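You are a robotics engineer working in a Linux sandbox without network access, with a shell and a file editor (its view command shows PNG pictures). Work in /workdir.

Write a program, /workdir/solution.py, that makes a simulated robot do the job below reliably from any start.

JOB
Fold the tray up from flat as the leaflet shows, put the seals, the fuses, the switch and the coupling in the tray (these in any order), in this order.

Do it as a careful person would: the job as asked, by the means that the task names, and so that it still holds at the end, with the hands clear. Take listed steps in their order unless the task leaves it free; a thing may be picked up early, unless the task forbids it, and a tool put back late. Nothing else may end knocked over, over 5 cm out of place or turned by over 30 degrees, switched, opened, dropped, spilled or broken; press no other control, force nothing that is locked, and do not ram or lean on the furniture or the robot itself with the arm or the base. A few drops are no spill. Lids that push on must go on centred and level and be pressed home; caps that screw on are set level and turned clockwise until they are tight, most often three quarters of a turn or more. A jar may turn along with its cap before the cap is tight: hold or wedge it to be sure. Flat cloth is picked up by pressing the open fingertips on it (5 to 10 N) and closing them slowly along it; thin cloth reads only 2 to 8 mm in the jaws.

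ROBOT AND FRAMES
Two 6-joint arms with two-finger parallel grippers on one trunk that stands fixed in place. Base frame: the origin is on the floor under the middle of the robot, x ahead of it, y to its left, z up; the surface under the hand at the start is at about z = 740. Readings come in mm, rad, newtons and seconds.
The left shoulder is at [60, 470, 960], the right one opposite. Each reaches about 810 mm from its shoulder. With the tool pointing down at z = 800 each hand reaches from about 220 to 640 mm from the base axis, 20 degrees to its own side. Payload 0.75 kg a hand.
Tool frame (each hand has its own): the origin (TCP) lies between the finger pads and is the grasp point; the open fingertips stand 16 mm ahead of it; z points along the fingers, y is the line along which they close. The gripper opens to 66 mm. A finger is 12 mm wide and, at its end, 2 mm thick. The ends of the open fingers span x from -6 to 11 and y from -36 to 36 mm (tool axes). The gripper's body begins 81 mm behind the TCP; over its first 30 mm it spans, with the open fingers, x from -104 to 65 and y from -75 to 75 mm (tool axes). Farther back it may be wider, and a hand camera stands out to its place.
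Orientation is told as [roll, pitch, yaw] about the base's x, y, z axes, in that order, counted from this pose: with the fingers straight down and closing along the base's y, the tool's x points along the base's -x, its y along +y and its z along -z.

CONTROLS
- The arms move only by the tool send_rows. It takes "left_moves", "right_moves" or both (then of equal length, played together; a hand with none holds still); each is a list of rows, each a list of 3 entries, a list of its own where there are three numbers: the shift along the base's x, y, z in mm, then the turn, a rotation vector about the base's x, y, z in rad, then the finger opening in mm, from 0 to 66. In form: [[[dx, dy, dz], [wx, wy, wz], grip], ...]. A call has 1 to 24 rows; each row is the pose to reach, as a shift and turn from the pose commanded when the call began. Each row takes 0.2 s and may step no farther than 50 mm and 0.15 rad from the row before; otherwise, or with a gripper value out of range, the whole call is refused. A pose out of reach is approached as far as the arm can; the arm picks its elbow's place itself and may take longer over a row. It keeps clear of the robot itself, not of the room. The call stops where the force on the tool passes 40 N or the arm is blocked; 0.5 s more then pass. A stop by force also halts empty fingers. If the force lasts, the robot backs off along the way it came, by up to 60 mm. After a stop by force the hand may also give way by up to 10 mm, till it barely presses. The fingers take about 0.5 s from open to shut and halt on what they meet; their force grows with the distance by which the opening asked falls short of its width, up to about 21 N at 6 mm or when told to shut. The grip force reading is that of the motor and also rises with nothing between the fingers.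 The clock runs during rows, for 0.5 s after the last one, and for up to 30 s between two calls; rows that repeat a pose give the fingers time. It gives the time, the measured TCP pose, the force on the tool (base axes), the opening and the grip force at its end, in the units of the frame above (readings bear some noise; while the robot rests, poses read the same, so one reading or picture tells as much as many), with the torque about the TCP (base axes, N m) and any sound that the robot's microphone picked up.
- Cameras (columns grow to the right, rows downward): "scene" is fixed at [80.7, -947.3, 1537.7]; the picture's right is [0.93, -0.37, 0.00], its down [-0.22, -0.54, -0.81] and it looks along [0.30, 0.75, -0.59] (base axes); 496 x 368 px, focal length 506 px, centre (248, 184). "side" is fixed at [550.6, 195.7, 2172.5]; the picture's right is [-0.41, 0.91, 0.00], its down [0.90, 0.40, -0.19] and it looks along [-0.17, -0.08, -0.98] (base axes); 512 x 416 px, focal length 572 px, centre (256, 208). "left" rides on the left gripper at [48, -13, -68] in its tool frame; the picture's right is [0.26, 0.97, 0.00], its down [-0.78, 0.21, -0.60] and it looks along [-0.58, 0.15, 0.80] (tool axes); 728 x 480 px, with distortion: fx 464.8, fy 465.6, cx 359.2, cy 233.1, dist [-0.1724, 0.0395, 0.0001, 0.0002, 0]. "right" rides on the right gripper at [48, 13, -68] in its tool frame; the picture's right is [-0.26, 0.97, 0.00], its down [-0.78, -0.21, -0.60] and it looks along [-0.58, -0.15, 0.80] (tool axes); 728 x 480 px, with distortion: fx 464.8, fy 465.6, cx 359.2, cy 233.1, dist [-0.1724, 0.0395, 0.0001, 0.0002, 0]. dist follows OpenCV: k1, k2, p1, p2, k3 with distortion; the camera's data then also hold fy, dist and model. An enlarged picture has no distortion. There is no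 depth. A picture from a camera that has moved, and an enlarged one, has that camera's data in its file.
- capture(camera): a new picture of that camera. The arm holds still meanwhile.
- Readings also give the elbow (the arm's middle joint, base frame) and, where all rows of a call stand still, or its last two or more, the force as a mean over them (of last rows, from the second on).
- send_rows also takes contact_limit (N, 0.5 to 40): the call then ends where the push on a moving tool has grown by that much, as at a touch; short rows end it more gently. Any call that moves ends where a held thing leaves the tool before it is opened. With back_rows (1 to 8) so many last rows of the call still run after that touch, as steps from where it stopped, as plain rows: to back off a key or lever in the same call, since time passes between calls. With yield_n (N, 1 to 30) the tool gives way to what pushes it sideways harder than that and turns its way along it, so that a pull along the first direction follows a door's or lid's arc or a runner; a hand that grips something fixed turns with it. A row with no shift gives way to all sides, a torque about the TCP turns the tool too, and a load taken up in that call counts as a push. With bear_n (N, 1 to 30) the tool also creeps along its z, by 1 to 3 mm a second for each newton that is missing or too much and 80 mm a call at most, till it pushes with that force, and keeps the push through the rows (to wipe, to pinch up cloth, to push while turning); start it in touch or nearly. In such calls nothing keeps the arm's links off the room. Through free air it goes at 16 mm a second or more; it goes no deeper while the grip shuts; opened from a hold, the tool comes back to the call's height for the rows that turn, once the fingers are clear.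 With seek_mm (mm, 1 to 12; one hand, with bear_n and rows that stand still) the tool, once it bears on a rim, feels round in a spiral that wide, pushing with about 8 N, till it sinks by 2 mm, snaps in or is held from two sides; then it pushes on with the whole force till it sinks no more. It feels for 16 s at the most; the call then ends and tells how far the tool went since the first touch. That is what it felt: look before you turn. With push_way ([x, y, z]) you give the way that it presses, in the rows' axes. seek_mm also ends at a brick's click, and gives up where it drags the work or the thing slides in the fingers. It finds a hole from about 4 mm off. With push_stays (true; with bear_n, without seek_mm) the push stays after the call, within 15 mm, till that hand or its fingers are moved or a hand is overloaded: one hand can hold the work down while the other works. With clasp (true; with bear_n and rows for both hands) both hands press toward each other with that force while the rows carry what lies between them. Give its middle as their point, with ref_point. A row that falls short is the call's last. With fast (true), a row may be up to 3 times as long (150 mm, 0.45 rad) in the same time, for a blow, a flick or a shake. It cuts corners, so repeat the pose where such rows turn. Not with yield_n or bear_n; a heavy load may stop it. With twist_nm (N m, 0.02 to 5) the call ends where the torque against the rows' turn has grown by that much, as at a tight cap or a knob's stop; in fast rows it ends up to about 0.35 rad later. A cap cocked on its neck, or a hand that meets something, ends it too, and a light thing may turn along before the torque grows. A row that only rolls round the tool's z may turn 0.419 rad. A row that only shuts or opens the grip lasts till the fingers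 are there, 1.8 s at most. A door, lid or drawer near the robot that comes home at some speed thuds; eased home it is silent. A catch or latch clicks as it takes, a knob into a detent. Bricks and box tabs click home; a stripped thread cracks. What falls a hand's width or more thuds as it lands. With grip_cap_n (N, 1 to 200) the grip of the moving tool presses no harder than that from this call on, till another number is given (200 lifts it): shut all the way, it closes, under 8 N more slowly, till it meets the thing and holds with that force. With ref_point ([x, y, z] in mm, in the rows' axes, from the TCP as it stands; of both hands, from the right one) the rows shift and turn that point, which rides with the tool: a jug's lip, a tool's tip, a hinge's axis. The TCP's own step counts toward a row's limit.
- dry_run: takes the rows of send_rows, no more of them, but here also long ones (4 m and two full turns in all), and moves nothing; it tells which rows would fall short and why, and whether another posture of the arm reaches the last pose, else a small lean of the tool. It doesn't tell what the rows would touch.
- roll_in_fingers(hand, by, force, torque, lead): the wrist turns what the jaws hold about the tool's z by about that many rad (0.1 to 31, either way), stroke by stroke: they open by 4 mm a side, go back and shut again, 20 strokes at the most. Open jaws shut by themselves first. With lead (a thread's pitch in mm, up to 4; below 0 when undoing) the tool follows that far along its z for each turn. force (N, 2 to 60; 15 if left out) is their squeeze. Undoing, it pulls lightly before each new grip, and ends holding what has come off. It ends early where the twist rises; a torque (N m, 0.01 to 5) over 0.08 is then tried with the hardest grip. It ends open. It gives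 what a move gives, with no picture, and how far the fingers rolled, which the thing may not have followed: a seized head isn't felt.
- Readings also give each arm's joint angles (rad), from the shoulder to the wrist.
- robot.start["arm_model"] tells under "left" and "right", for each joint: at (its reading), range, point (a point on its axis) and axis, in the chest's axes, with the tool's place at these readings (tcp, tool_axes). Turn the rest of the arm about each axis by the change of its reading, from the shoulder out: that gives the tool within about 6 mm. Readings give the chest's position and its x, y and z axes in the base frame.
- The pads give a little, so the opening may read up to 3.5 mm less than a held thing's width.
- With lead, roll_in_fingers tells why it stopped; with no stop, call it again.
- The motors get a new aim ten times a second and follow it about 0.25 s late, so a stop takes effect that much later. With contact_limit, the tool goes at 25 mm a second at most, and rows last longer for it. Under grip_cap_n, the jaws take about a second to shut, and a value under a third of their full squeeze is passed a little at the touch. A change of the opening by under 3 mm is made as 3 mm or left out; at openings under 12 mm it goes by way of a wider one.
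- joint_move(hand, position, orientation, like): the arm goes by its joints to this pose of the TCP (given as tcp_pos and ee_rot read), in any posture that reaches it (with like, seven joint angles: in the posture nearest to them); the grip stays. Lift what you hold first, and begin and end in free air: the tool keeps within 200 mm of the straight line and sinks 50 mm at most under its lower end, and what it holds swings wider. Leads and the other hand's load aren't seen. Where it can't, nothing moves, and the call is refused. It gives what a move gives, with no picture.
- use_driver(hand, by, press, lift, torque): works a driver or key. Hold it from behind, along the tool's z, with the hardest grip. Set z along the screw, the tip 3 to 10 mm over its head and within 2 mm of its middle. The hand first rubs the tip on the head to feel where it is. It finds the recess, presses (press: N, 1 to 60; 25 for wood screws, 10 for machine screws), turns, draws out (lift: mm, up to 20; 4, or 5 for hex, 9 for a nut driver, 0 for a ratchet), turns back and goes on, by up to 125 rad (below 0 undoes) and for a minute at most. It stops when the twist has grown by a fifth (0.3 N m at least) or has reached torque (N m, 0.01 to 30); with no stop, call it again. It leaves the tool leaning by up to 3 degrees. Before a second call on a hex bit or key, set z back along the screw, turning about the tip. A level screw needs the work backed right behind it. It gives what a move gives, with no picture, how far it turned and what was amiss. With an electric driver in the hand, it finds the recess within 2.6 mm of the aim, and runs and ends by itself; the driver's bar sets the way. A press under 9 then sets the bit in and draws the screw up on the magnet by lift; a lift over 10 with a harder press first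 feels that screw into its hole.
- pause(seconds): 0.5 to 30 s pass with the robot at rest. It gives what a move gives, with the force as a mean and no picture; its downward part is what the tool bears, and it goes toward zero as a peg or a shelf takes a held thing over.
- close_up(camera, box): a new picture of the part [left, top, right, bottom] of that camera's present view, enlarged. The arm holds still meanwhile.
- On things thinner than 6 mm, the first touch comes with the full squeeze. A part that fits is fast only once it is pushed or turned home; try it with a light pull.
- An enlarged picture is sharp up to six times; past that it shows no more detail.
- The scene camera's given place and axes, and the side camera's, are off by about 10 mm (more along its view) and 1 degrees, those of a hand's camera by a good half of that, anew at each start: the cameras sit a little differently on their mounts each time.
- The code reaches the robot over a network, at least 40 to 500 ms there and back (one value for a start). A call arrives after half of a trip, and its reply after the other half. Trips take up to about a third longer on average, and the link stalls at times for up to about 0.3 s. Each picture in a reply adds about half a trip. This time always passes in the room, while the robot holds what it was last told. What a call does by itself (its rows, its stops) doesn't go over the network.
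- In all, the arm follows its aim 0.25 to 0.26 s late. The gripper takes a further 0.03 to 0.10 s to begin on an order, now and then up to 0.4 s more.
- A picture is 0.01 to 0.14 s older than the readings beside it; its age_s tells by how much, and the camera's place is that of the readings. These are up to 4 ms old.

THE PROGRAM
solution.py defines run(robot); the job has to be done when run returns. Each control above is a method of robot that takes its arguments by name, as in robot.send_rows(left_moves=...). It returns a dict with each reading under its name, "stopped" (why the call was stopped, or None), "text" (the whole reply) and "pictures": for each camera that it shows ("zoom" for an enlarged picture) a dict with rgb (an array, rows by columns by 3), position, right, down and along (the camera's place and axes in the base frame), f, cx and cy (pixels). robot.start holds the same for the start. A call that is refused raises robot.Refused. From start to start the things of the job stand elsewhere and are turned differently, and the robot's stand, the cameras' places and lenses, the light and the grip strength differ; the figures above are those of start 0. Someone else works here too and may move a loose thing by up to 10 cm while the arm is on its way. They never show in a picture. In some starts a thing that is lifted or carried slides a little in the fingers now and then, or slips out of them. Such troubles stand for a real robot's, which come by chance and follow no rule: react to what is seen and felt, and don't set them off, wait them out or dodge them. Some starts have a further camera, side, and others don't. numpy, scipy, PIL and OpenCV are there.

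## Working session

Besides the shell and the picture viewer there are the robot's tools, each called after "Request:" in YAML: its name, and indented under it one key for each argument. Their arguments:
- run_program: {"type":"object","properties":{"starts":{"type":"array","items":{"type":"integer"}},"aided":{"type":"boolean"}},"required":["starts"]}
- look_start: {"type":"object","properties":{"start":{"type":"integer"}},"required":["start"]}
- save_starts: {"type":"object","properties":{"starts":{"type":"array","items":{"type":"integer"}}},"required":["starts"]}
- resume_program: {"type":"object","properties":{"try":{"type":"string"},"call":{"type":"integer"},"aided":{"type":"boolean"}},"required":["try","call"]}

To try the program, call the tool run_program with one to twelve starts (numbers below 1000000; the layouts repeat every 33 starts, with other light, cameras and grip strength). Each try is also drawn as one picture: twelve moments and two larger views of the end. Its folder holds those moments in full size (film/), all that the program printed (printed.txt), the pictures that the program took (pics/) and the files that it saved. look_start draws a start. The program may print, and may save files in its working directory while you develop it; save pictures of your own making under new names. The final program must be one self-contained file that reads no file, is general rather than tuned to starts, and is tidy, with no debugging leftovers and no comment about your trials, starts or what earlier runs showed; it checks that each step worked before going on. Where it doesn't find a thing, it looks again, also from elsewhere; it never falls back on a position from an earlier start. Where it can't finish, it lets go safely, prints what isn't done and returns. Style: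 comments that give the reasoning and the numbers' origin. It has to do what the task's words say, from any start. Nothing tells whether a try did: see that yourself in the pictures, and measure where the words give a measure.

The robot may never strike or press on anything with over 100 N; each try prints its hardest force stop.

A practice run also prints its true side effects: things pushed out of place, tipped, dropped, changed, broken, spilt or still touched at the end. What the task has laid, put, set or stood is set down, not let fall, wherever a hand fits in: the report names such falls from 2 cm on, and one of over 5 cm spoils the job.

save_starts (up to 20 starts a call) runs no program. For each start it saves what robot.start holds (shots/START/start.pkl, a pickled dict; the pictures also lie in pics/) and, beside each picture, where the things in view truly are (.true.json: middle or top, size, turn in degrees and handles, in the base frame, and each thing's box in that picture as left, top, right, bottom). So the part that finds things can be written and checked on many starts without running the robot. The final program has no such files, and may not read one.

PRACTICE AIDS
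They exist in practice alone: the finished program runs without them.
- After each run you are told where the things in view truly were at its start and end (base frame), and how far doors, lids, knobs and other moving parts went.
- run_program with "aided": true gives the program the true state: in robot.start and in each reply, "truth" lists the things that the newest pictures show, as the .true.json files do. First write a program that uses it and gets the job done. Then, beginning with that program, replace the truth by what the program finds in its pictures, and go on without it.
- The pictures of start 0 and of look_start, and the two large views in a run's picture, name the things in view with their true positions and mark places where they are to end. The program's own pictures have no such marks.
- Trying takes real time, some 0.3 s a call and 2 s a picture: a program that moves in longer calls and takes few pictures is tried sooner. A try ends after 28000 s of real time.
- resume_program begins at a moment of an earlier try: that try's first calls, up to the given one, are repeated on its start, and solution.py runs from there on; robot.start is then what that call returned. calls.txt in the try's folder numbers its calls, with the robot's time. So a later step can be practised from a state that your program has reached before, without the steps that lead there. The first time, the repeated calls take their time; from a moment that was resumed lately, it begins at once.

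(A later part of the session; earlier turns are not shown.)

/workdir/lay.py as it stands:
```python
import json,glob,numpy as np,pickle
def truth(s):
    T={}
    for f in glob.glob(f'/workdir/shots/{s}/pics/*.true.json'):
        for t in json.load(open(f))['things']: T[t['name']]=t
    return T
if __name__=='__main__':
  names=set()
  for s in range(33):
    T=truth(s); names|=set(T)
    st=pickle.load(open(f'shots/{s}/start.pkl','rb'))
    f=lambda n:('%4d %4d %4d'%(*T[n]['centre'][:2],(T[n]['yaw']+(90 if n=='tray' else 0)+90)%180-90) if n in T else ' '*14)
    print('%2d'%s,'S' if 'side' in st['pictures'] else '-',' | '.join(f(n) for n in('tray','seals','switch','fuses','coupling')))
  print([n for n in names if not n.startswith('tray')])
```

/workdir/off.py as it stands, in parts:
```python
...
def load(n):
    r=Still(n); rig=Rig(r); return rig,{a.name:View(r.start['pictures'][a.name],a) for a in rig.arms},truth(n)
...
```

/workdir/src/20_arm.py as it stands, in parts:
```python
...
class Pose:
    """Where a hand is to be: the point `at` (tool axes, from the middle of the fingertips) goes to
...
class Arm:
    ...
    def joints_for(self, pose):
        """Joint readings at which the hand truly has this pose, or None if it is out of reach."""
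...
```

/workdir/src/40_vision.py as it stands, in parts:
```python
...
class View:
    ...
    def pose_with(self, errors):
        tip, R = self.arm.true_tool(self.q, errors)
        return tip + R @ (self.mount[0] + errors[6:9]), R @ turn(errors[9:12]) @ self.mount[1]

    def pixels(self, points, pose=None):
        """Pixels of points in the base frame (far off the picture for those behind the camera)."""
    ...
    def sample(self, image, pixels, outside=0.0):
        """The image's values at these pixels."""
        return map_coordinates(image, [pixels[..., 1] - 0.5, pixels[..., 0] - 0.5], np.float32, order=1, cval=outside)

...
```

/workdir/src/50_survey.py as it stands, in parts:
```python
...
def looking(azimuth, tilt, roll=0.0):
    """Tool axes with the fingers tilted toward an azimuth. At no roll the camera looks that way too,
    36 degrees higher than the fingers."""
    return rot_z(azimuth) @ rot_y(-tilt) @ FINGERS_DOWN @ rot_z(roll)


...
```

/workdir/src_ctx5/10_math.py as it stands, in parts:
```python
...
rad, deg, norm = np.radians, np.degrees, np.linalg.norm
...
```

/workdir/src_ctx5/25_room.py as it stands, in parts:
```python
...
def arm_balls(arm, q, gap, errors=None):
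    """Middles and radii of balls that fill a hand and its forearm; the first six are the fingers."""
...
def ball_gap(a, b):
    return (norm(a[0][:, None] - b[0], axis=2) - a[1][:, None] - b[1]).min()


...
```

View /workdir/my/a.png

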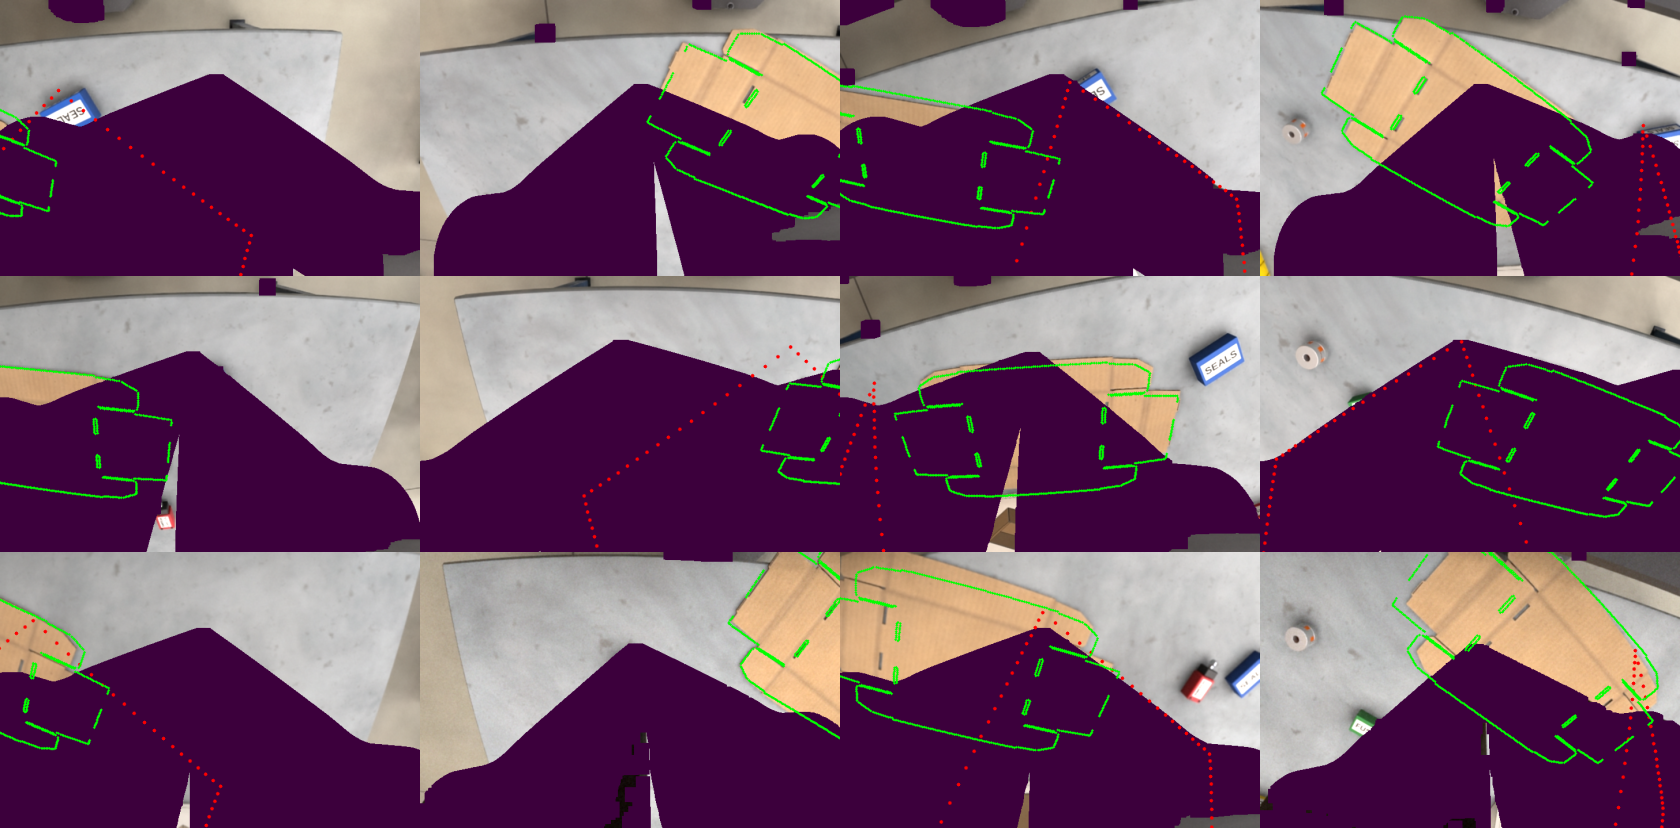

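```bash
cd /workdir && cat > c6.py <<'EOF'
from off import *
H={}
for c in('left','right'):
    m=np.mean([load(n)[1][c].hidden for n in range(0,33,2)],0)>.3
    free=np.pad(~m,1); H[c]=cv2.distanceTransform(free.astype(np.uint8),cv2.DIST_L2,3)[1:-1,1:-1]
rig,V,T=load(0)
G=np.array([(x,y,755) for x in np.arange(190,690,20) for y in np.arange(-520,521,20) if x<560 or abs(y)>150])
def cover(arm,pose):
    q=arm.joints_for(pose)
    if q is None or q[4]>2.05 or abs(q[5])>2.6: return None
    v=V[arm.name]; v.q=q; v.place,v.axes=v.pose_with(arm.errors); d=norm(G-v.place,axis=1)
    return (v.sample(H[arm.name],v.pixels(G))*d/465>35)&((v.place[2]-755)/d>.55)
C=[]
for x,y,az,tilt in itertools.product((240,320,400,460),(130,250,370,460),np.arange(-2.4,1.7,.4),(-.3,-.15,0,.15,.3)):
    c=[cover(a,Pose((x,y*a.side,1040),looking(az*a.side,tilt),66)) for a in rig.arms]
    if c[0] is not None and c[1] is not None:
        b=[arm_balls(a,a.joints_for(Pose((x,y*a.side,1040),looking(az*a.side,tilt),66)),66) for a in rig.arms]
        if ball_gap(*b)>50: C.append(((x,y,round(az,1),tilt),c[0].astype(int)+c[1]))
M=np.array([c[1] for c in C]); val=np.array([0,1,1.35]+[1.45]*30)
for k in(3,4,5):
    pick=[]
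    for i in range(k): pick.append(val[M[pick].sum(0)+M].sum(1).argmax())
    for it in range(3*k):
        pick.pop(0); pick.append(val[M[pick].sum(0)+M].sum(1).argmax())
    t=M[pick].sum(0); print([C[i][0] for i in pick],(t>0).mean(),(t>1).mean())
EOF
python3 c6.py | sed 's/np.float64//g'
```

```text
[(240, 460, (-0.8), -0.15), (240, 250, (-0.0), -0.15), (240, 460, (-1.6), -0.15)] 0.9862348178137652 0.6469635627530365
[(460, 460, (-2.0), -0.15), (240, 250, (-0.0), -0.15), (240, 460, (-1.6), -0.15), (240, 460, (-0.4), -0.15)] 0.9975708502024292 0.902834008097166
[(320, 460, (-1.6), -0.15), (240, 250, (-0.0), -0.15), (240, 460, (-1.6), -0.15), (240, 460, (-0.4), -0.15), (240, 130, (-0.0), -0.15)] 1.0 0.9425101214574899
```

```bash
cd /workdir && for r in 039 041; do sed -n '/^def go/,/^CK=/p' runs/${r}_start1/solution.py | cut -c1-260 | grep -v '^CK'; done; cut -c1-250 runs/039_start1/log.txt | grep -E 'plan|##|reached|dragged'; grep -h -E 'short' runs/*/log.txt | cut -c1-330 | sort | uniq | head -5
```

```text
def go(robot):
    rig,tray=resume(robot); L,R=rig.arms; now=Track(rig,tray); now.off=rig.more['off']; M='MOCK' in globals()
    F={('wall',1):89,('wall',-1):87}; F.update({('ear',s,e):-36 for s in SIGNS for e in SIGNS}); t0=tray
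    def get(tag): t=now(tag); rig.tray=Frame(*(t0 if M else t).numbers).folded(F); return rig.tray
    tray=get('start')
    for a in rig.arms:
        b=rig.other(a)
        for side in SIGNS:
            w,h=show('ear',rig.choose(ear_turns(a,tray,side,153),holds(b,tray,[(0,y*b.side) for y in(10,40,70)],tray.card_points())),tray)
            turn_ear(rig,w,h); F['ear',side,a.side]=86; tray=get('ears')
    ckpt('ears',rig,tray,off=now.off)
    m=tipping(tray,('outer',1),38)
    g,h=show('tip',max((rig.choose(wall_grips(R,tray,s,m),holds(L,tray,[(x,135) for x in(0,)],tipped_points(tray,('outer',1),m))) for s in SIGNS),key=lambda c:c[0]),tray); tip_up(rig,g,h); F['outer',1]=14; tray=get('tipped')
    ckpt('tipped',rig,tray,off=now.off)
    w,h=show('roll',rig.choose(end_rolls(L,tray),holds(R,tray,[(0,-y) for y in(10,40,60)],tray.card_points())),tray)
    h.press(rig); w.work(rig); h.lift(rig); tray=get('rolled')
    ckpt('end1',rig,tray,off=now.off)
   ## start t43 [364.0, 57.0, 741.0] -104.0 0 
plan ear 20.0 StartEar l at [-88. 105.   3.] z [ -0.  -0. -10.] x [-1.  0.  0.];
   ## ear t66 [364.0, 55.0, 742.0] -104.0 0 lfe=12.0
plan drag 20.0 Grip l at [-92. 130.   4.] z [  0.   0. -10.] x [0. 1. 0.];
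    dragged 45.4 [0.2 0.2 0.6]
   ## dragged t90 [367.0, 22.0, 742.0] -91.0 0 lfe=13.2 rbe=1.1 row=0.7
plan tip 8.2 Grip l at [-92. 132.   4.] z [  0.  -1. -10.] x [-0. -1.  0.]; Hold r at [ 88. -20.   3.] z [-0.  5. -9.] x [-0. -1. -1.];
   ## tipped t142 [369.0, 21.0, 741.0] -91.0 0 lfe=13.7 low=1.0 row=0.8
plan push 4.1 PushWall l at [116.  92.  20.] z [ -2.  -1. -10.] x [ 0. -1.  0.]; Hold r at [-12. -10.   3.] z [-0.  4. -9.] x [ 1. -0. -0.];
    reached 159.33478171476398 bw=159.6 lbe=-73.4 lfe=13.7 rbe=-73.4 @[[368.0, 21.0, 741.0]]
   ## wall t198 [369.0, 21.0, 741.0] -91.0 0 lbe=-35.8 lfe=13.7 rbe=-35.8
plan tip 0.5 Grip l at [68. 80. 45.] z [  0.  -3. -10.] x [-0.  1. -0.]; Hold r at [-88. -20.   3.] z [-0.  5. -9.] x [-0.  1.  1.];
   ## tipped t249 [372.0, 20.0, 741.0] -91.0 0 lbe=-35.7 lfe=13.7 low=0.9 rbe=-35.8 row=0.9
plan push -0.2 PushWall r at [-116.  -45.   20.] z [  2.   1. -10.] x [-0.  1.  0.]; Hold l at [12. 10.  3.] z [ 0. -6. -8.] x [-1.  0. -0.];
    reached 161.03315870717748 bw=89.4 fw=160.4 lbe=-35.7 lfe=-75.9 lwt=0.6 rbe=-35.8 rfe=-75.9 @[[373.0, 20.0, 741.0]]
   ## wall t293 [373.0, 20.0, 741.0] -90.0 0 lbe=-35.7 lfe=-36.9 lwt=0.6 rbe=-35.8 rfe=-36.9
   !! call 222 right hand out of reach, approached as far as the arm can: row 24 (row 24: joint 5 at its end (1 is at the shoulder); short by 6.0 mm and 0.017 rad)
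   !! call 61 right hand out of reach, approached as far as the arm can: row 4 (row 4: the arm would meet the robot's body; short by 30.0 mm and 0.07 rad)
{'stopped': None, 'text': "right hand would fall short: row 17, 18, 19, 20, 21, 22, 23, 24 (row 17: the arm would meet the robot's body; short by 4.0 mm and 0.0 rad; no clear posture reaches the last pose from here)", 'right hand would fall short': "row 17, 18, 19, 20, 21, 22, 23, 24 (row 17: the arm would meet the robot's body;
```

```bash
cd /workdir && awk '/^def go/{n++} {l[NR]=$0; if($0 ~ /^def go/) s=NR} END{for(i=s;i<=NR;i++) print l[i]}' runs/039_start1/solution.py | cut -c1-300 | grep -v '^CK'; grep -n "def run" runs/039_start1/solution.py; tail -28 runs/039_start1/solution.py | cut -c1-280 | grep -v '^CK'; grep -l "joint 5 at its end" runs/*/log.txt
```

```text
import itertools

import cv2
import numpy as np
from scipy.ndimage import map_coordinates
from scipy.optimize import least_squares
from scipy.spatial.transform import Rotation

# ---------------------------------------------------------------- geometry

TABLE = 740.0
UP = np.array([0.0, 0.0, 1.0])
FINGERS_DOWN = np.diag([-1.0, 1.0, -1.0])  # the tool's axes at roll = pitch = yaw = 0
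rad, deg, norm = np.radians, np.degrees, np.linalg.norm


class Failed(Exception):
    """A step could not be done."""


def vec(*v):
    return np.array(v, float)


def unit(v):
    return np.asarray(v, float) / norm(v)


def turn(rotvec):
    return cv2.Rodrigues(np.asarray(rotvec, float))[0]


def rotvec(R):
    return Rotation.from_matrix(R).as_rotvec()


def rot_x(a):
    c, s = np.cos(a), np.sin(a)
    return np.array([[1, 0, 0], [0, c, -s], [0, s, c]])


def rot_y(a):
    c, s = np.cos(a), np.sin(a)
    return np.array([[c, 0, s], [0, 1, 0], [-s, 0, c]])


def rot_z(a):
    c, s = np.cos(a), np.sin(a)
    return np.array([[c, -s, 0], [s, c, 0], [0, 0, 1]])


def wrap(a, period=2 * np.pi):
    return (a + period / 2) % period - period / 2


def tool_axes(along, x_hint):
    """Tool orientation whose fingers point `along` and whose x is nearest to `x_hint`."""
    z = unit(along)
    x = unit(np.asarray(x_hint, float) - z * (z @ x_hint))
    return np.column_stack([x, np.cross(z, x), z])


# ---------------------------------------------------------------- the arms

# Link sizes as robot.start["arm_model"] gives them; the fingertips stand 16 mm ahead of the TCP.
ELBOW = vec(59.55, 0, 300)
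UPPER_ARM, ELBOW_BEND = norm(ELBOW), np.arctan2(ELBOW[0], ELBOW[2])
FOREARM, HAND, TIP = 300.0, 199.7, 16.0
JOINT_LOW = vec(-3.0, -1.75, 0.45, -2.2, 0.2, -3.0)    # ranges, less a stretched elbow or wrist
JOINT_HIGH = vec(3.0, 1.15, 3.05, 2.2, 2.14, 3.0)
STIFFNESS = vec(145, 200, 360, 55, 110, 30) * 1000     # N mm per rad, from pressing on the bench


class Pose:
    """Where a hand is to be: the point `at` (tool axes, from the middle of the fingertips) goes to
    `point`; `push` is the force (N) that it is to put on what it touches there."""

    def __init__(self, point, R, gap=0.0, at=(0, 0, 0), push=(0, 0, 0)):
        self.R, self.gap, self.at = R, float(np.clip(gap, 0, 66)), vec(*at)
        self.point, self.push = vec(*point), vec(*push)

    @property
    def tip(self):
        return self.point - self.R @ self.at

    def but(self, shift=(0, 0, 0), gap=None, push=None):
        return Pose(self.point + shift, self.R, self.gap if gap is None else gap, self.at,
                    self.push if push is None else push)

    def toward(self, other, t):
        start = self.tip + self.R @ other.at
        return Pose(start + t * (other.point - start), turn(t * rotvec(other.R @ self.R.T)) @ self.R,
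                    self.gap + t * (other.gap - self.gap), other.at, self.push + t * (other.push - self.push))


class Arm:
    """One arm: its kinematics, its calibration and what its motors were last told."""

    def __init__(self, name):
        self.name = name
        self.side = 1 if name == "left" else -1
        self.shoulder = vec(60, 470 * self.side, 960)
        # Errors found by calibration: joint zeros (6), the hand camera's shift and turn on its
        # mount (3 + 3), and the shift and turn of the whole arm (3 + 3).
        self.errors = np.zeros(18)
        self.q = self.aim = self.told = self.goal = self.lag = None
        self.gap = 66.0

    def forward(self, q):
        """TCP and tool axes as the robot itself reckons them from joint angles."""
        m = -self.side
        R = rot_z(m * q[0]) @ rot_y(q[1])
        p = self.shoulder + R @ ELBOW
        R = R @ rot_y(q[2])
        p = p + R[:, 2] * FOREARM
        R = R @ rot_z(m * q[3]) @ rot_y(q[4]) @ rot_z(m * q[5])
        return p + R[:, 2] * HAND, R

    def inverse(self, p, R):
        """Joint angles for a TCP pose (elbow up, wrist bent down), or None."""
        m = -self.side
        w = p - R[:, 2] * HAND - self.shoulder
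        c = (w @ w - UPPER_ARM ** 2 - FOREARM ** 2) / (2 * UPPER_ARM * FOREARM)
        if abs(c) > 1:
            return None
        bend, azimuth = np.arccos(c), np.arctan2(w[1], w[0])
        lean = np.arctan2(np.hypot(w[0], w[1]), w[2]) - np.arctan2(FOREARM * np.sin(bend), UPPER_ARM + FOREARM * c)
        M = (rot_z(azimuth) @ rot_y(lean + bend)).T @ R
        return vec(m * azimuth, lean - ELBOW_BEND, bend + ELBOW_BEND, m * np.arctan2(M[1, 2], M[0, 2]),
                   np.arccos(np.clip(M[2, 2], -1, 1)), m * np.arctan2(M[2, 1], -M[2, 0]))

    def true_tool(self, q=None, errors=None):
        """Where the middle of the fingertips truly is, and the tool's true axes."""
        e = self.errors if errors is None else errors
        p, R = self.forward((self.q if q is None else q) + e[:6])
        B = turn(e[15:18])
        return self.shoulder + e[12:15] + B @ (p + R[:, 2] * TIP - self.shoulder), B @ R

    def joints_for(self, pose):
        """Joint readings at which the hand truly has this pose, or None if it is out of reach."""
        e = self.errors
        B = turn(-e[15:18])
        R = B @ pose.R
        q = self.inverse(self.shoulder + B @ (pose.tip - e[12:15] - self.shoulder) - R[:, 2] * TIP, R)
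        if q is None or (q < JOINT_LOW).any() or (q > JOINT_HIGH).any():
            return None
        return q - e[:6]

    def where(self, at=(0, 0, 0)):
        tip, R = self.true_tool()
        return tip + R @ at

    def slack(self, q):
        """How far the aim must lead each joint to move it backward and forward. Friction makes this
        dead band; at shoulder and elbow it is lopsided, as gravity helps one way."""
        reach = np.sin(q[1] + ELBOW_BEND)
        return (vec(-3.3, -22.6 - 33 * reach, -12.5, -3.5, -4, -3.5) / 1000,
                vec(3.3, 2.1 - 7 * reach, 2.1, 3.5, 4.5, 3.5) / 1000)

    def give(self, q, pose):
        """How far the aim must lie beyond each joint for the hand to push with pose.push."""
        if not pose.push.any():
            return np.zeros(6)
        points = [p + R @ (pose.at + TIP * UP) for p, R in map(self.forward, q + np.vstack([np.zeros(6), 1e-5 * np.eye(6)]))]
        return (np.array(points[1:]) - points[0]) / 1e-5 @ pose.push / STIFFNESS

    def aims_along(self, poses):
        """Motor aims that take the joints through these poses in spite of their friction."""
        aims, q, lag, give = [], self.goal_q, self.lag, self.give(self.goal_q, self.goal)
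        for pose in poses:
            new = self.joints_for(pose)
            if new is None:
                raise Failed(f"the {self.name} hand can't reach {pose.tip.round()}")
            # The lead swings over to the other side of the band within 1/12 of the band's width.
            new_give = self.give(new, pose)
            lag = np.clip(lag + 12 * (new - q + new_give - give), *self.slack(new))
            q, give = new, new_give
            aims.append((q + lag + give, pose, q, lag))
        return aims


# ---------------------------------------------------------------- clearance

# A hand as balls (x, y, z, radius; tool axes from the fingertips): the rail, the bracket that stands
# out to x = -104, the hand camera, the body up to the wrist.
HAND_BALLS = np.array([(0, y, -113, 20) for y in (-57, -28, 28, 57)]
                      + [(-85, 0, -122, 28), (-45, 0, -122, 28), (48, 0, -100, 24),
                         (0, 0, -140, 42), (0, 0, -180, 35), (0, 0, -216, 35)], float)
DECK = vec(182, 835)  # the robot's own deck reaches to this x and z


def arm_balls(arm, q, gap, errors=None):
    """Middles and radii of balls that fill a hand and its forearm; the first six are the fingers."""
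    tip, R = arm.true_tool(q, errors)
    fingers = [(3, s * (gap / 2 + 0.2 * d), -d, 5 + 0.2 * d) for s in (1, -1) for d in (25, 50, 75)]
    balls = np.vstack([fingers, HAND_BALLS])
    middles = tip + balls[:, :3] @ R.T
    elbow = arm.shoulder + rot_z(-arm.side * q[0]) @ rot_y(q[1]) @ ELBOW
    forearm = middles[-1] + np.outer((0.2, 0.4, 0.6, 0.8), elbow - middles[-1])
    return np.vstack([middles, forearm]), np.r_[balls[:, 3], [32] * 4]


def ball_gap(a, b):
    return (norm(a[0][:, None] - b[0], axis=2) - a[1][:, None] - b[1]).min()


def deck_gap(balls):
    middles, radii = balls
    return (np.hypot(np.maximum(middles[:, 0] - DECK[0], 0), np.maximum(middles[:, 2] - DECK[1], 0)) - radii).min()


class Room:
    """What the hands keep clear of: bench, deck, leaflet and the loose parts."""

    def __init__(self):
        self.leaflet = None   # middle of its lower edge, and its axes: along that edge, up the sheet, out of it
        self.parts = {}

    def gap(self, balls):
        middles, radii = balls
        gaps = [middles[6:, 2] - radii[6:] - TABLE, deck_gap(balls)]
        if self.leaflet is not None:
            p = (middles - self.leaflet[0]) @ self.leaflet[1]
            gaps.append(norm(p - np.clip(p, (-210, 0, -150), (210, 297, 0)), axis=1) - radii)
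        gaps += [part.distance(middles) - radii for part in self.parts.values()]
        return min(g.min() for g in gaps)
GLIDE_STEP = vec(0.07, 0.06, 0.07, 0.12, 0.1, 0.13)  # rad a row
AMPLE = 20.0                                        # mm of clearance past which more is no better


def rest_pose(arm):
    return Pose((310, 330 * arm.side, 910), rot_z(-0.5 * arm.side) @ FINGERS_DOWN, 66)


class Rig:
    """The robot, moved in true coordinates."""

    def __init__(self, robot):
        self.robot = robot
        self.left, self.right = self.arms = Arm("left"), Arm("right")
        self.heard, self.room = [], Room()
        self.read(robot.start)

    def read(self, reply):
        self.reply = reply
        for arm in self.arms:
            # The TCP reading is less noisy than the joints' own.
            R = Rotation.from_euler("xyz", reply[arm.name + "_ee_rot"]).as_matrix() @ FINGERS_DOWN
            joints = np.delete(reply[arm.name + "_joint angles"], 2)
            q = arm.inverse(vec(*reply[arm.name + "_tcp_pos"]), R)
            arm.q = q if q is not None and abs(q - joints).max() < 0.02 else joints
            arm.gap = reply[arm.name + "_finger_gap"]
            arm.force = vec(*reply[arm.name + "_wrist_force"])
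        return reply

    def jump(self, arm, pose):
        """Move by the joints through free air. This also makes the motors' aim known exactly."""
        q = arm.joints_for(pose)
        if q is None:
            raise Failed(f"the {arm.name} hand can't reach {pose.tip.round()}")
        p, R = arm.forward(q)
        self.read(self.robot.joint_move(hand=arm.name, position=p.tolist(), like=np.insert(q, 2, 0).tolist(),
                                        orientation=Rotation.from_matrix(R @ FINGERS_DOWN).as_euler("xyz").tolist()))
        self.resync(arm, q, pose.gap if arm.goal is None else arm.goal.gap)

    def resync(self, arm, aim, gap):
        """Go on from where the arm has truly got to."""
        arm.aim, arm.goal_q, arm.lag = aim, arm.q, np.clip(aim - arm.q, *arm.slack(arm.q))
        arm.goal = Pose(*arm.true_tool(), gap)

    def move(self, ways, step=25.0, **options):
        """Take each arm through its list of poses, `step` mm a row; the n-th poses are reached
        together. Returns why the robot stopped short, or None."""
        ways = {arm: way if isinstance(way, list) else [way] for arm, way in ways.items()}
        fine = {arm: [] for arm in ways}
        for i in range(max(map(len, ways.values()))):
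            legs = {arm: (fine[arm][-1] if fine[arm] else arm.goal, way[min(i, len(way) - 1)])
                    for arm, way in ways.items()}
            # A turn counts as the arc that it makes 220 mm out, about the hand's length.
            size = max(max(norm(b.tip - a.tip), 220 * norm(rotvec(b.R @ a.R.T))) for a, b in legs.values())
            n = max(1, int(np.ceil(size / step - 1e-6)))
            for arm, (a, b) in legs.items():
                fine[arm] += [a.toward(b, k / n) for k in range(1, n + 1)]
        return self.play({arm: arm.aims_along(poses) for arm, poses in fine.items()}, **options)

    def glide(self, goals):
        """Take hands through free air to their poses, evenly in the joints."""
        ways = {}
        for arm, pose in goals.items():
            q = arm.joints_for(pose)
            if q is None:
                raise Failed(f"the {arm.name} hand can't reach {pose.tip.round()}")
            ways[arm] = arm.goal_q, q
        n = max(2, int(np.ceil(max(abs((b - a) / GLIDE_STEP).max() for a, b in ways.values()))))
        return self.play({arm: arm.aims_along([Pose(*arm.true_tool(a + (b - a) * k / n), goals[arm].gap) for k in range(1, n)]
                                              + [goals[arm]]) for arm, (a, b) in ways.items()})

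    def play(self, aims, **options):
        rows = []
        last = {arm: arm.aim for arm in aims}
        for i in range(len(next(iter(aims.values())))):
            parts = 1  # a row may step 50 mm and 0.15 rad at most
            for arm in aims:
                (p, R), (p2, R2) = arm.forward(last[arm]), arm.forward(aims[arm][i][0])
                parts = max(parts, int(max(norm(p2 - p) / 45, norm(rotvec(R2 @ R.T)) / 0.14)) + 1)
            rows += [{arm: (last[arm] + (aims[arm][i][0] - last[arm]) * k / parts, *aims[arm][i][1:]) for arm in aims}
                     for k in range(1, parts + 1)]
            last = {arm: aims[arm][i][0] for arm in aims}
        for i in range(0, len(rows), 24):
            batch, moves = rows[i:i + 24], {}
            for arm in aims:
                p0, R0 = arm.forward(arm.aim)
                moves[arm.name + "_moves"] = [[(p - p0).tolist(), rotvec(R @ R0.T).tolist(), row[arm][1].gap]
                                              for row in batch for p, R in [arm.forward(row[arm][0])]]
            reply = self.read(self.robot.send_rows(**moves, **options))
            self.heard.append(reply["text"])
            for arm in aims:
                arm.aim, arm.goal, arm.goal_q, arm.lag = batch[-1][arm]
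            if reply["stopped"]:
                for arm in aims:
                    self.resync(arm, arm.q, arm.goal.gap)
                return reply["stopped"]
        return None

    def settle(self, arm, within=0.7, tries=3, axes=(0, 1, 2)):
        """Nudge a hand in free air till it is where it was sent."""
        for _ in range(tries):
            if norm((arm.where(arm.goal.at) - arm.goal.point)[list(axes)]) < within:
                break
            miss = arm.goal_q - arm.q
            low, high = arm.slack(arm.q)
            # A joint that has to go on is led by what it lacks; one that has to go back crosses the band.
            lead = arm.aim - arm.q
            lag = np.where(miss > 0, np.maximum(lead, high), np.minimum(lead, low))
            lag = np.where(abs(miss) < 0.0008, arm.aim - arm.goal_q, lag)
            self.play({arm: [(arm.goal_q + lag, arm.goal, arm.goal_q, lag)]})

    def other(self, arm):
< truncated lines 340-828 >
...y.way(side, 0, 0)) * self.GAP / 2, 0)
        angles = np.linspace(self.start, bend, 4)
        self.keys = [self.pose(self.start, 9).but(75 * UP)] + [self.pose(a) for a in angles]
        self.card = [()] + [tray.card_points([{self.wall: a}]) for a in angles]
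        self.cost = 10 * lean + abs(y) / 12

    def pose(self, angle, off=0.0):
        tray = self.tray.folded({self.wall: angle})
        R = tray.panel(self.wall)[0]
        load = 0 if off else np.clip((angle - self.start) / YIELD, 0, 1)
        push = load * (self.FORCE * R[:, 2] - self.PRELOAD * np.clip((70 - angle) / 30, 0, 1) * self.side * R[:, 0])
        if angle < 90 - deg(self.RAMP):
            # The wall's edge rides on the finger's face, above the tip,
            depth = min(self.DEPTH + 8 * load * np.clip((75 - angle) / 25, 0, 1), (WALL_EDGE - HALF_WIDTH) * np.sin(rad(angle)) - 2)
            return Pose(tray.on(self.wall, self.side * (WALL_EDGE + off), self.y, 0), self.R, self.GAP, self.finger - depth * UP, push)
        # and later the tip bears on the wall's back.
        return Pose(tray.on(self.wall, self.side * (WALL_EDGE - self.DEPTH), self.y, -off), self.R, self.GAP, self.finger, push)

    def reached(self):
        x, _, z = self.tray.local(self.arm.where(self.finger)) - (self.side * HALF_WIDTH, 0, CARD / 2)
        return deg(np.arctan2(z, self.side * x) + CARD / 2 / np.hypot(x, z))

    def work(self, rig):
        arm = self.arm
        rig.travel(arm, self.keys[0])
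        rig.move({arm: self.pose(self.start, 9)}, 15)
        rig.move({arm: [self.pose(a) for a in np.arange(self.start, 50, 4)]}, 4)
        tell(rig, arm, self.tray, 'in ' + peek(rig, arm, (0, 0, 728, 480)))
        rig.move({arm: [self.pose(a) for a in np.arange(50, self.bend - 8, 4)]}, 4)
        tell(rig, arm, self.tray, 'up')
        aim = self.bend - 8
        for _ in range(4):
            aim += np.clip(self.bend - self.reached(), 2, 12)
            rig.move({arm: self.pose(aim)}, 3)
            if self.reached() > self.bend - 1.5:
                break
        say('    reached', self.reached(), peek(rig, arm, (0, 0, 728, 480)))
        rest = kept(self.bend) - 8
        rig.move({arm: [self.pose(a, 0.1) for a in np.arange(self.bend - 10, rest, -10)] + [self.pose(rest, 12)]}, 10)
        rig.move({arm: arm.goal.but(60 * UP)})


def wall_pushes(arm, tray, side, bend):
    return [PushWall(arm, tray, side, y * arm.side, lean, flip, bend)
            for y in (45, 70, 92) for lean in (0.1, 0.3, 0.5) for flip in (1, -1)]


class PushEar(Stroke):
    """The shut fingers, hanging behind an ear, sweep it round its upright crease."""

    def __init__(self, arm, tray, side, lean, spin, bend):
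        self.arm, self.tray, self.side, self.bend = arm, tray, side, bend
        self.ear = "ear", side, arm.side
        self.R = tray.hand((0, -arm.side * np.sin(lean), -np.cos(lean)), (0, arm.side, 0)) @ rot_z(spin)
        self.start = deg(tray.folds[self.ear]) - 35
        self.keys = [self.pose(self.start).but(50 * UP)] + [self.pose(a) for a in (self.start, 0, 90, bend)]
        self.cost = 20 * lean + abs(spin)

    def pose(self, angle):
        # 12 mm above their tips the shut fingers are about 16 mm thick; there they meet the ear's top edge.
        return Pose(self.tray.folded({self.ear: angle}).on(self.ear, self.side * 114.5, self.arm.side * 138, -8), self.R, 0, (3.5, 0, -12))

    def work(self, rig):
        arm = self.arm
        rig.travel(arm, self.keys[0])
        rig.move({arm: self.keys[1]}, 15)
        rig.move({arm: [self.pose(a) for a in np.linspace(self.start, self.bend, 22)]}, 7)
        rig.settle(arm)
        rig.move({arm: [self.pose(a) for a in np.linspace(self.bend, 60, 9)]}, 10)
        rig.move({arm: arm.goal.but(55 * UP)})


def ear_pushes(arm, tray, side, bend):
    return [PushEar(arm, tray, side, lean, spin, bend) for lean in (0.05, 0.2, 0.35) for spin in (0, np.pi / 2, -np.pi / 2, np.pi)]
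import pickle
np.set_printoptions(precision=1,suppress=True,linewidth=170)
LOG=open('log.txt','w')
def say(*a): print(*a,file=LOG,flush=True)
TRUTH={}
def truth_of(r):
    for t in r.get('truth',[]) or []: TRUTH[t['name']]=t
def true_tray():
    t=TRUTH; c=t['tray']['centre']; return Frame(c[0],c[1],wrap(rad(t['tray']['yaw']+90),np.pi))
def zoom(rig,c,P,half):
    v=View(START[c],rig,c); u,w=v.pixels(P); k=half*v.data['f']/((P-v.place)@v.axes[:,2]); H,W=v.rgb.shape[:2]
    r=rig.robot.close_up(camera=c,box=[int(x) for x in(max(0,u-k*W/H),max(0,w-k),min(W,u+k*W/H),min(H,w+k))]); truth_of(r); return r
def angles(rig,tray,tag='',cam='side',half=220,P=(0,0,20)):
    old=dict(TRUTH); r=zoom(rig,cam,tray.at(*P),half); t={x['name']:x for x in r['truth']}
    tt=TRUTH['tray']; say('   ##',tag,'t%.0f'%rig.reply['t'],tt['centre'],tt['yaw'],tt.get('tilt'),' '.join('%s=%.1f'%(''.join(w[0] for w in n.split()[1:]),v['now']) for n,v in sorted(t.items()) if 'now' in v and abs(v['now'])>.4))
def tell(rig,arm,tray,tag=''):
    g=arm.goal; say('  ',tag,arm.name[0],'at',tray.local(arm.where(g.at)),'want',tray.local(g.point),'F',tray.R.T@arm.force,'gap',arm.gap,rig.reply['stopped'] or '',[l for l in rig.reply['text'].split('\n') if 'sound' in l or 'click' in l] or '')
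def leaning(az,tilt,roll=0):
    "fingers lean by tilt toward azimuth az; hand camera underneath/behind at roll 0"
    return rot_z(az)@rot_y(-tilt)@FINGERS_DOWN@rot_z(roll)
def boot(robot):
    global START
    robot=Counter(robot,0); START=robot.start['pictures']; truth_of(robot.start); rig=Rig(robot); tray=true_tray()
    for arm in rig.arms: rig.jump(arm,Pose((310,330*arm.side,930),leaning(-.5*arm.side,0),66))
    S=[]
    for arm in rig.arms:
        s=arm.side
        for az,tilt,roll,h in((1.0,.1,.6,150),(1.5,.45,0,110),(.3,.3,-.8,130),(1.0,.5,0,90),(1.2,0,-.4,120)):
            R=leaning(-az*s,tilt,roll*s); d=R@vec(-.3,0,.95); p=tray.at(0,s*110,0)+d*h/d[2]; p[0]=max(p[0],290)
            rig.move({arm:Pose(p,R,66)},30); sg=Sighting(rig.look(arm.name)); ok=sg.fit_camera(tray)
            if ok: S.append(sg)
            else: say('no fit')
        rig.move({arm:Pose((310,330*s,900),leaning(-.5*s,0),66)},30)
    tray,rms=calibrate(rig,S,tray); say('cal',tray.numbers*(1,1,57.3),rms,true_tray().numbers*(1,1,57.3))
    for arm in rig.arms: say(arm.errors/ERROR_SIZES); rig.resync(arm,arm.aim,66)
    return rig,tray

class Counter:
    def __init__(s,r,n): s.r=r; s.n=n; s.start=r.start; s.Refused=r.Refused
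    def __getattr__(s,k):
        f=getattr(s.r,k)
        def g(**kw):
            s.n+=1; r=f(**kw); truth_of(r)
            if r.get('stopped'): say('   !! STOP call',s.n,k,r['stopped'])
            for l in r['text'].split('\n'):
                if 'sound' in l or 'click' in l or 'short' in l: say('   !! call',s.n,l[:200])
            return r
        return g
def ckpt(name,rig,tray,**more):
    rig.read(rig.robot.pause(seconds=0.5))
    arms=[{k:(v.__dict__ if isinstance(v,Pose) else v) for k,v in a.__dict__.items()} for a in rig.arms]
    st={c:{k:(v if k!='rgb' else np.zeros(v.shape[:2]+(0,))) for k,v in p.items()} for c,p in START.items()}
    pickle.dump(dict(arms=arms,tray=tray.numbers,START=st,TRUTH=TRUTH,n=rig.robot.n,more=more),open(name+'.ck','wb')); say('CKPT',name,'call',rig.robot.n)
def resume(robot):
    global START
    import base64
    d=pickle.loads(base64.b64decode(CK)); rig=Rig(Counter(robot,d['n'])); START=d['START']; TRUTH.update(d['TRUTH'])
    for a,s in zip(rig.arms,d['arms']):
        a.__dict__.update(s); g=Pose((0,0,0),np.eye(3)); g.__dict__.update(s['goal']); a.goal=g
    rig.read(robot.start); rig.more=d['more']
    return rig,Frame(*d['tray'])
def felt(arm):
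    "force that the hand puts on things, from how far the joints lie behind their aims"
    q=arm.q; lo,hi=arm.slack(q); tau=(arm.aim-q-(lo+hi)/2)*STIFFNESS; w=1/((hi-lo)/2*STIFFNESS)
    pts=np.array([p+R@(arm.goal.at+TIP*UP) for p,R in map(arm.forward,q+np.vstack([np.zeros(6),1e-5*np.eye(6)]))]); J=(pts[1:]-pts[0])/1e-5
    return np.linalg.lstsq(J*w[:,None],tau*w,rcond=None)[0]
def tell(rig,arm,tray,tag=''):
    g=arm.goal; say('  ',tag,arm.name[0],'at',tray.local(arm.where(g.at)),'want',tray.local(g.point),'felt',tray.R.T@felt(arm),'F',tray.R.T@arm.force,'gap',arm.gap,rig.reply['stopped'] or '',[l for l in rig.reply['text'].split('\n') if 'sound' in l or 'click' in l] or '')
def relocate(rig,tray,arms=None):
    S=[]
    for arm in arms or rig.arms:
        s=arm.side; R=leaning(-1.3*s,.35,0); d=R@vec(-.3,0,.95); p=tray.at(0,s*100,0)+d*120/d[2]
        rig.move({arm:Pose(p,R,66)},30); sg=Sighting(rig.look(arm.name))
        if sg.fit_camera(tray): S.append(sg)
        else: say('no fit')
        rig.move({arm:arm.goal.but((0,s*100,0))},30)
    f=least_squares(lambda x:np.concatenate([s.pose_miss(Frame(*x),s.view.arm.errors) for s in S]),tray.numbers,x_scale=[1,1,.01])
    say('relocated',f.x*(1,1,57.3),np.sqrt(np.mean(f.fun**2))); return Frame(*f.x)

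def handzoom(rig,arm,P,half):
    "close-up by a hand camera round the point P"
    pic=dict(START[arm.name]); p,R=arm.forward(arm.q); v=rig.look(arm.name); u,w=v.pixels(P); k=half*v.data['f']/((P-v.place)@v.axes[:,2])
    r=rig.robot.close_up(camera=arm.name,box=[int(x) for x in(max(0,u-k*1.5),max(0,w-k),min(728,u+k*1.5),min(480,w+k))]); return r
def true_folds(tray):
    f={}
    for s,a in((1,'back'),(-1,'front')):
        f['wall',s]=TRUTH.get(f'tray {a} wall',{}).get('now',0)
        for e,b in((1,'left'),(-1,'right')):
            f['ear',s,e]=TRUTH.get(f'tray {b} {a} ear',{}).get('now',0)
            for k,n in(('outer','outer wall'),('top','wall top'),('inner','inner wall')): f[k,e]=TRUTH.get(f'tray {b} {n}',{}).get('now',0)
    return tray.folded(f)
def clr(rig,arm,poses,tag=''):
    o=[a for a in rig.arms if a is not arm][0]; ob=arm_balls(o,o.goal_q,o.goal.gap); m=[]
    for p in poses:
        q=arm.joints_for(p)
        if q is None: say('UNREACHABLE',tag,p.tip); continue
        b=arm_balls(arm,q,p.gap); c,r=b
        m.append([ball_gap(b,ob),(c[6:,2]-r[6:]).min()-TABLE,(np.hypot(np.maximum(c[:,0]-182,0),np.maximum(c[:,2]-835,0))-r).min(),norm(c[15]-arm.shoulder)*-1,q[4]*100])
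    say('   clr',tag,'other/table/deck/reach/q4',np.min(m,0))

def show(tag,choice,tray):
    sc,st=choice; say('plan',tag,'%.1f'%sc,*['%s %s at %s z %s x %s;'%(type(s).__name__,s.arm.name[0],tray.local(s.keys[1].point).round(),(tray.R.T@s.keys[1].R[:,2]*10).round(),(tray.R.T@s.keys[1].R[:,0]).round()) for s in st or []]); return st
class Track:
    "tray from truth, in the arms' gauge"
    def __init__(s,rig,tray): s.rig=rig; s.off=tray.numbers-true_tray().numbers
    def __call__(s,tag=''):
        away={a:rest_pose(a) for a in s.rig.arms if not a.goal.push.any() and a.goal.point[2]<900}
        for a,p in away.items(): s.rig.travel(a,p)
        t=true_tray(); angles(s.rig,t,tag,'side',250); return true_folds(Frame(*true_tray().numbers+s.off))
def tips(p,tray):
    a=p.arm; f=lambda s:tray.local(a.where((lowest_corner(p.R),s*p.outer*a.gap/2,0)))
    return 'gap %.1f in %s out %s felt %s'%(a.gap,f(-1),f(1),tray.R.T@felt(a))
def peek(rig,arm,box=(200,100,500,300)):
    r=rig.robot.close_up(camera=arm.name,box=list(box))
    return ' '.join('%s=%.1f'%(''.join(w[0] for w in v['name'].split()[1:]),v['now']) for v in sorted(r['truth'],key=lambda v:v['name']) if 'now' in v and abs(v['now'])>.3)+' @%s'%[v['centre'] for v in r['truth'] if v['name']=='tray']
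def run(robot):
    rig,tray=resume(robot); L,R=rig.arms; now=Track(rig,tray); tray=now('start'); M='MOCK' in globals()
    def both(f): return max((rig.choose(*f(a,rig.other(a))) for a in rig.arms),key=lambda c:c[0])
    def push(tray,side):
        w,h=show('push',both(lambda a,b:(wall_pushes(a,tray,side,160),holds(b,tray,[(-12*side,y*b.side) for y in(10,30,50)],tray.card_points([{('wall',side):a} for a in(90,125,160)])))),tray)
        h.press(rig); w.work(rig); h.lift(rig); return now('wall').folded({('wall',side):88})
    s,=show('ear',rig.choose(ear_starts(L,tray,-1)),tray); s.work(rig); tray=now('ear')
    goal=Frame(378,25,0)
    g,=show('drag',rig.choose(ear_grips(L,tray,-1,dragging(tray,goal))),tray); drag(rig,g); tray=now('dragged')
    if M: tray=goal
    say(tray.numbers*(1,1,57.3))
    m=tipping(tray,('wall',1),52)
    g,h=show('tip',rig.choose(ear_grips(L,tray,-1,m),holds(R,tray,[(88,y) for y in(10,-20,-50)],tipped_points(tray,('wall',1),m))),tray); tip_up(rig,g,h); tray=now('tipped').folded({('wall',1):22})
    ckpt('tipped',rig,tray,off=now.off)
    tray=push(tray,1)
    ckpt('wall1',rig,tray,off=now.off)
    m=tipping(tray,('wall',-1),52)
    g,h=show('tip',both(lambda a,b:(wall_grips(a,tray,1,m),holds(b,tray,[(-88,y*b.side) for y in(20,50,80)],tipped_points(tray,('wall',-1),m)))),tray); tip_up(rig,g,h); tray=now('tipped').folded({('wall',1):88,('wall',-1):22})
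    tray=push(tray,-1)
    ckpt('walls',rig,tray,off=now.off)
1016:def run(robot):
        t=true_tray(); angles(s.rig,t,tag,'side',250); return true_folds(Frame(*true_tray().numbers+s.off))
def tips(p,tray):
    a=p.arm; f=lambda s:tray.local(a.where((lowest_corner(p.R),s*p.outer*a.gap/2,0)))
    return 'gap %.1f in %s out %s felt %s'%(a.gap,f(-1),f(1),tray.R.T@felt(a))
def peek(rig,arm,box=(200,100,500,300)):
    r=rig.robot.close_up(camera=arm.name,box=list(box))
    return ' '.join('%s=%.1f'%(''.join(w[0] for w in v['name'].split()[1:]),v['now']) for v in sorted(r['truth'],key=lambda v:v['name']) if 'now' in v and abs(v['now'])>.3)+' @%s'%[v['centre'] for v in r['truth'] if v['name']=='tray']
def run(robot):
    rig,tray=resume(robot); L,R=rig.arms; now=Track(rig,tray); tray=now('start'); M='MOCK' in globals()
    def both(f): return max((rig.choose(*f(a,rig.other(a))) for a in rig.arms),key=lambda c:c[0])
    def push(tray,side):
        w,h=show('push',both(lambda a,b:(wall_pushes(a,tray,side,160),holds(b,tray,[(-12*side,y*b.side) for y in(10,30,50)],tray.card_points([{('wall',side):a} for a in(90,125,160)])))),tray)
        h.press(rig); w.work(rig); h.lift(rig); return now('wall').folded({('wall',side):88})
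    s,=show('ear',rig.choose(ear_starts(L,tray,-1)),tray); s.work(rig); tray=now('ear')
    goal=Frame(378,25,0)
    g,=show('drag',rig.choose(ear_grips(L,tray,-1,dragging(tray,goal))),tray); drag(rig,g); tray=now('dragged')
    if M: tray=goal
    say(tray.numbers*(1,1,57.3))
    m=tipping(tray,('wall',1),52)
    g,h=show('tip',rig.choose(ear_grips(L,tray,-1,m),holds(R,tray,[(88,y) for y in(10,-20,-50)],tipped_points(tray,('wall',1),m))),tray); tip_up(rig,g,h); tray=now('tipped').folded({('wall',1):22})
    ckpt('tipped',rig,tray,off=now.off)
    tray=push(tray,1)
    ckpt('wall1',rig,tray,off=now.off)
    m=tipping(tray,('wall',-1),52)
    g,h=show('tip',both(lambda a,b:(wall_grips(a,tray,1,m),holds(b,tray,[(-88,y*b.side) for y in(20,50,80)],tipped_points(tray,('wall',-1),m)))),tray); tip_up(rig,g,h); tray=now('tipped').folded({('wall',1):88,('wall',-1):22})
    tray=push(tray,-1)
    ckpt('walls',rig,tray,off=now.off)
runs/040_start1/log.txt
```

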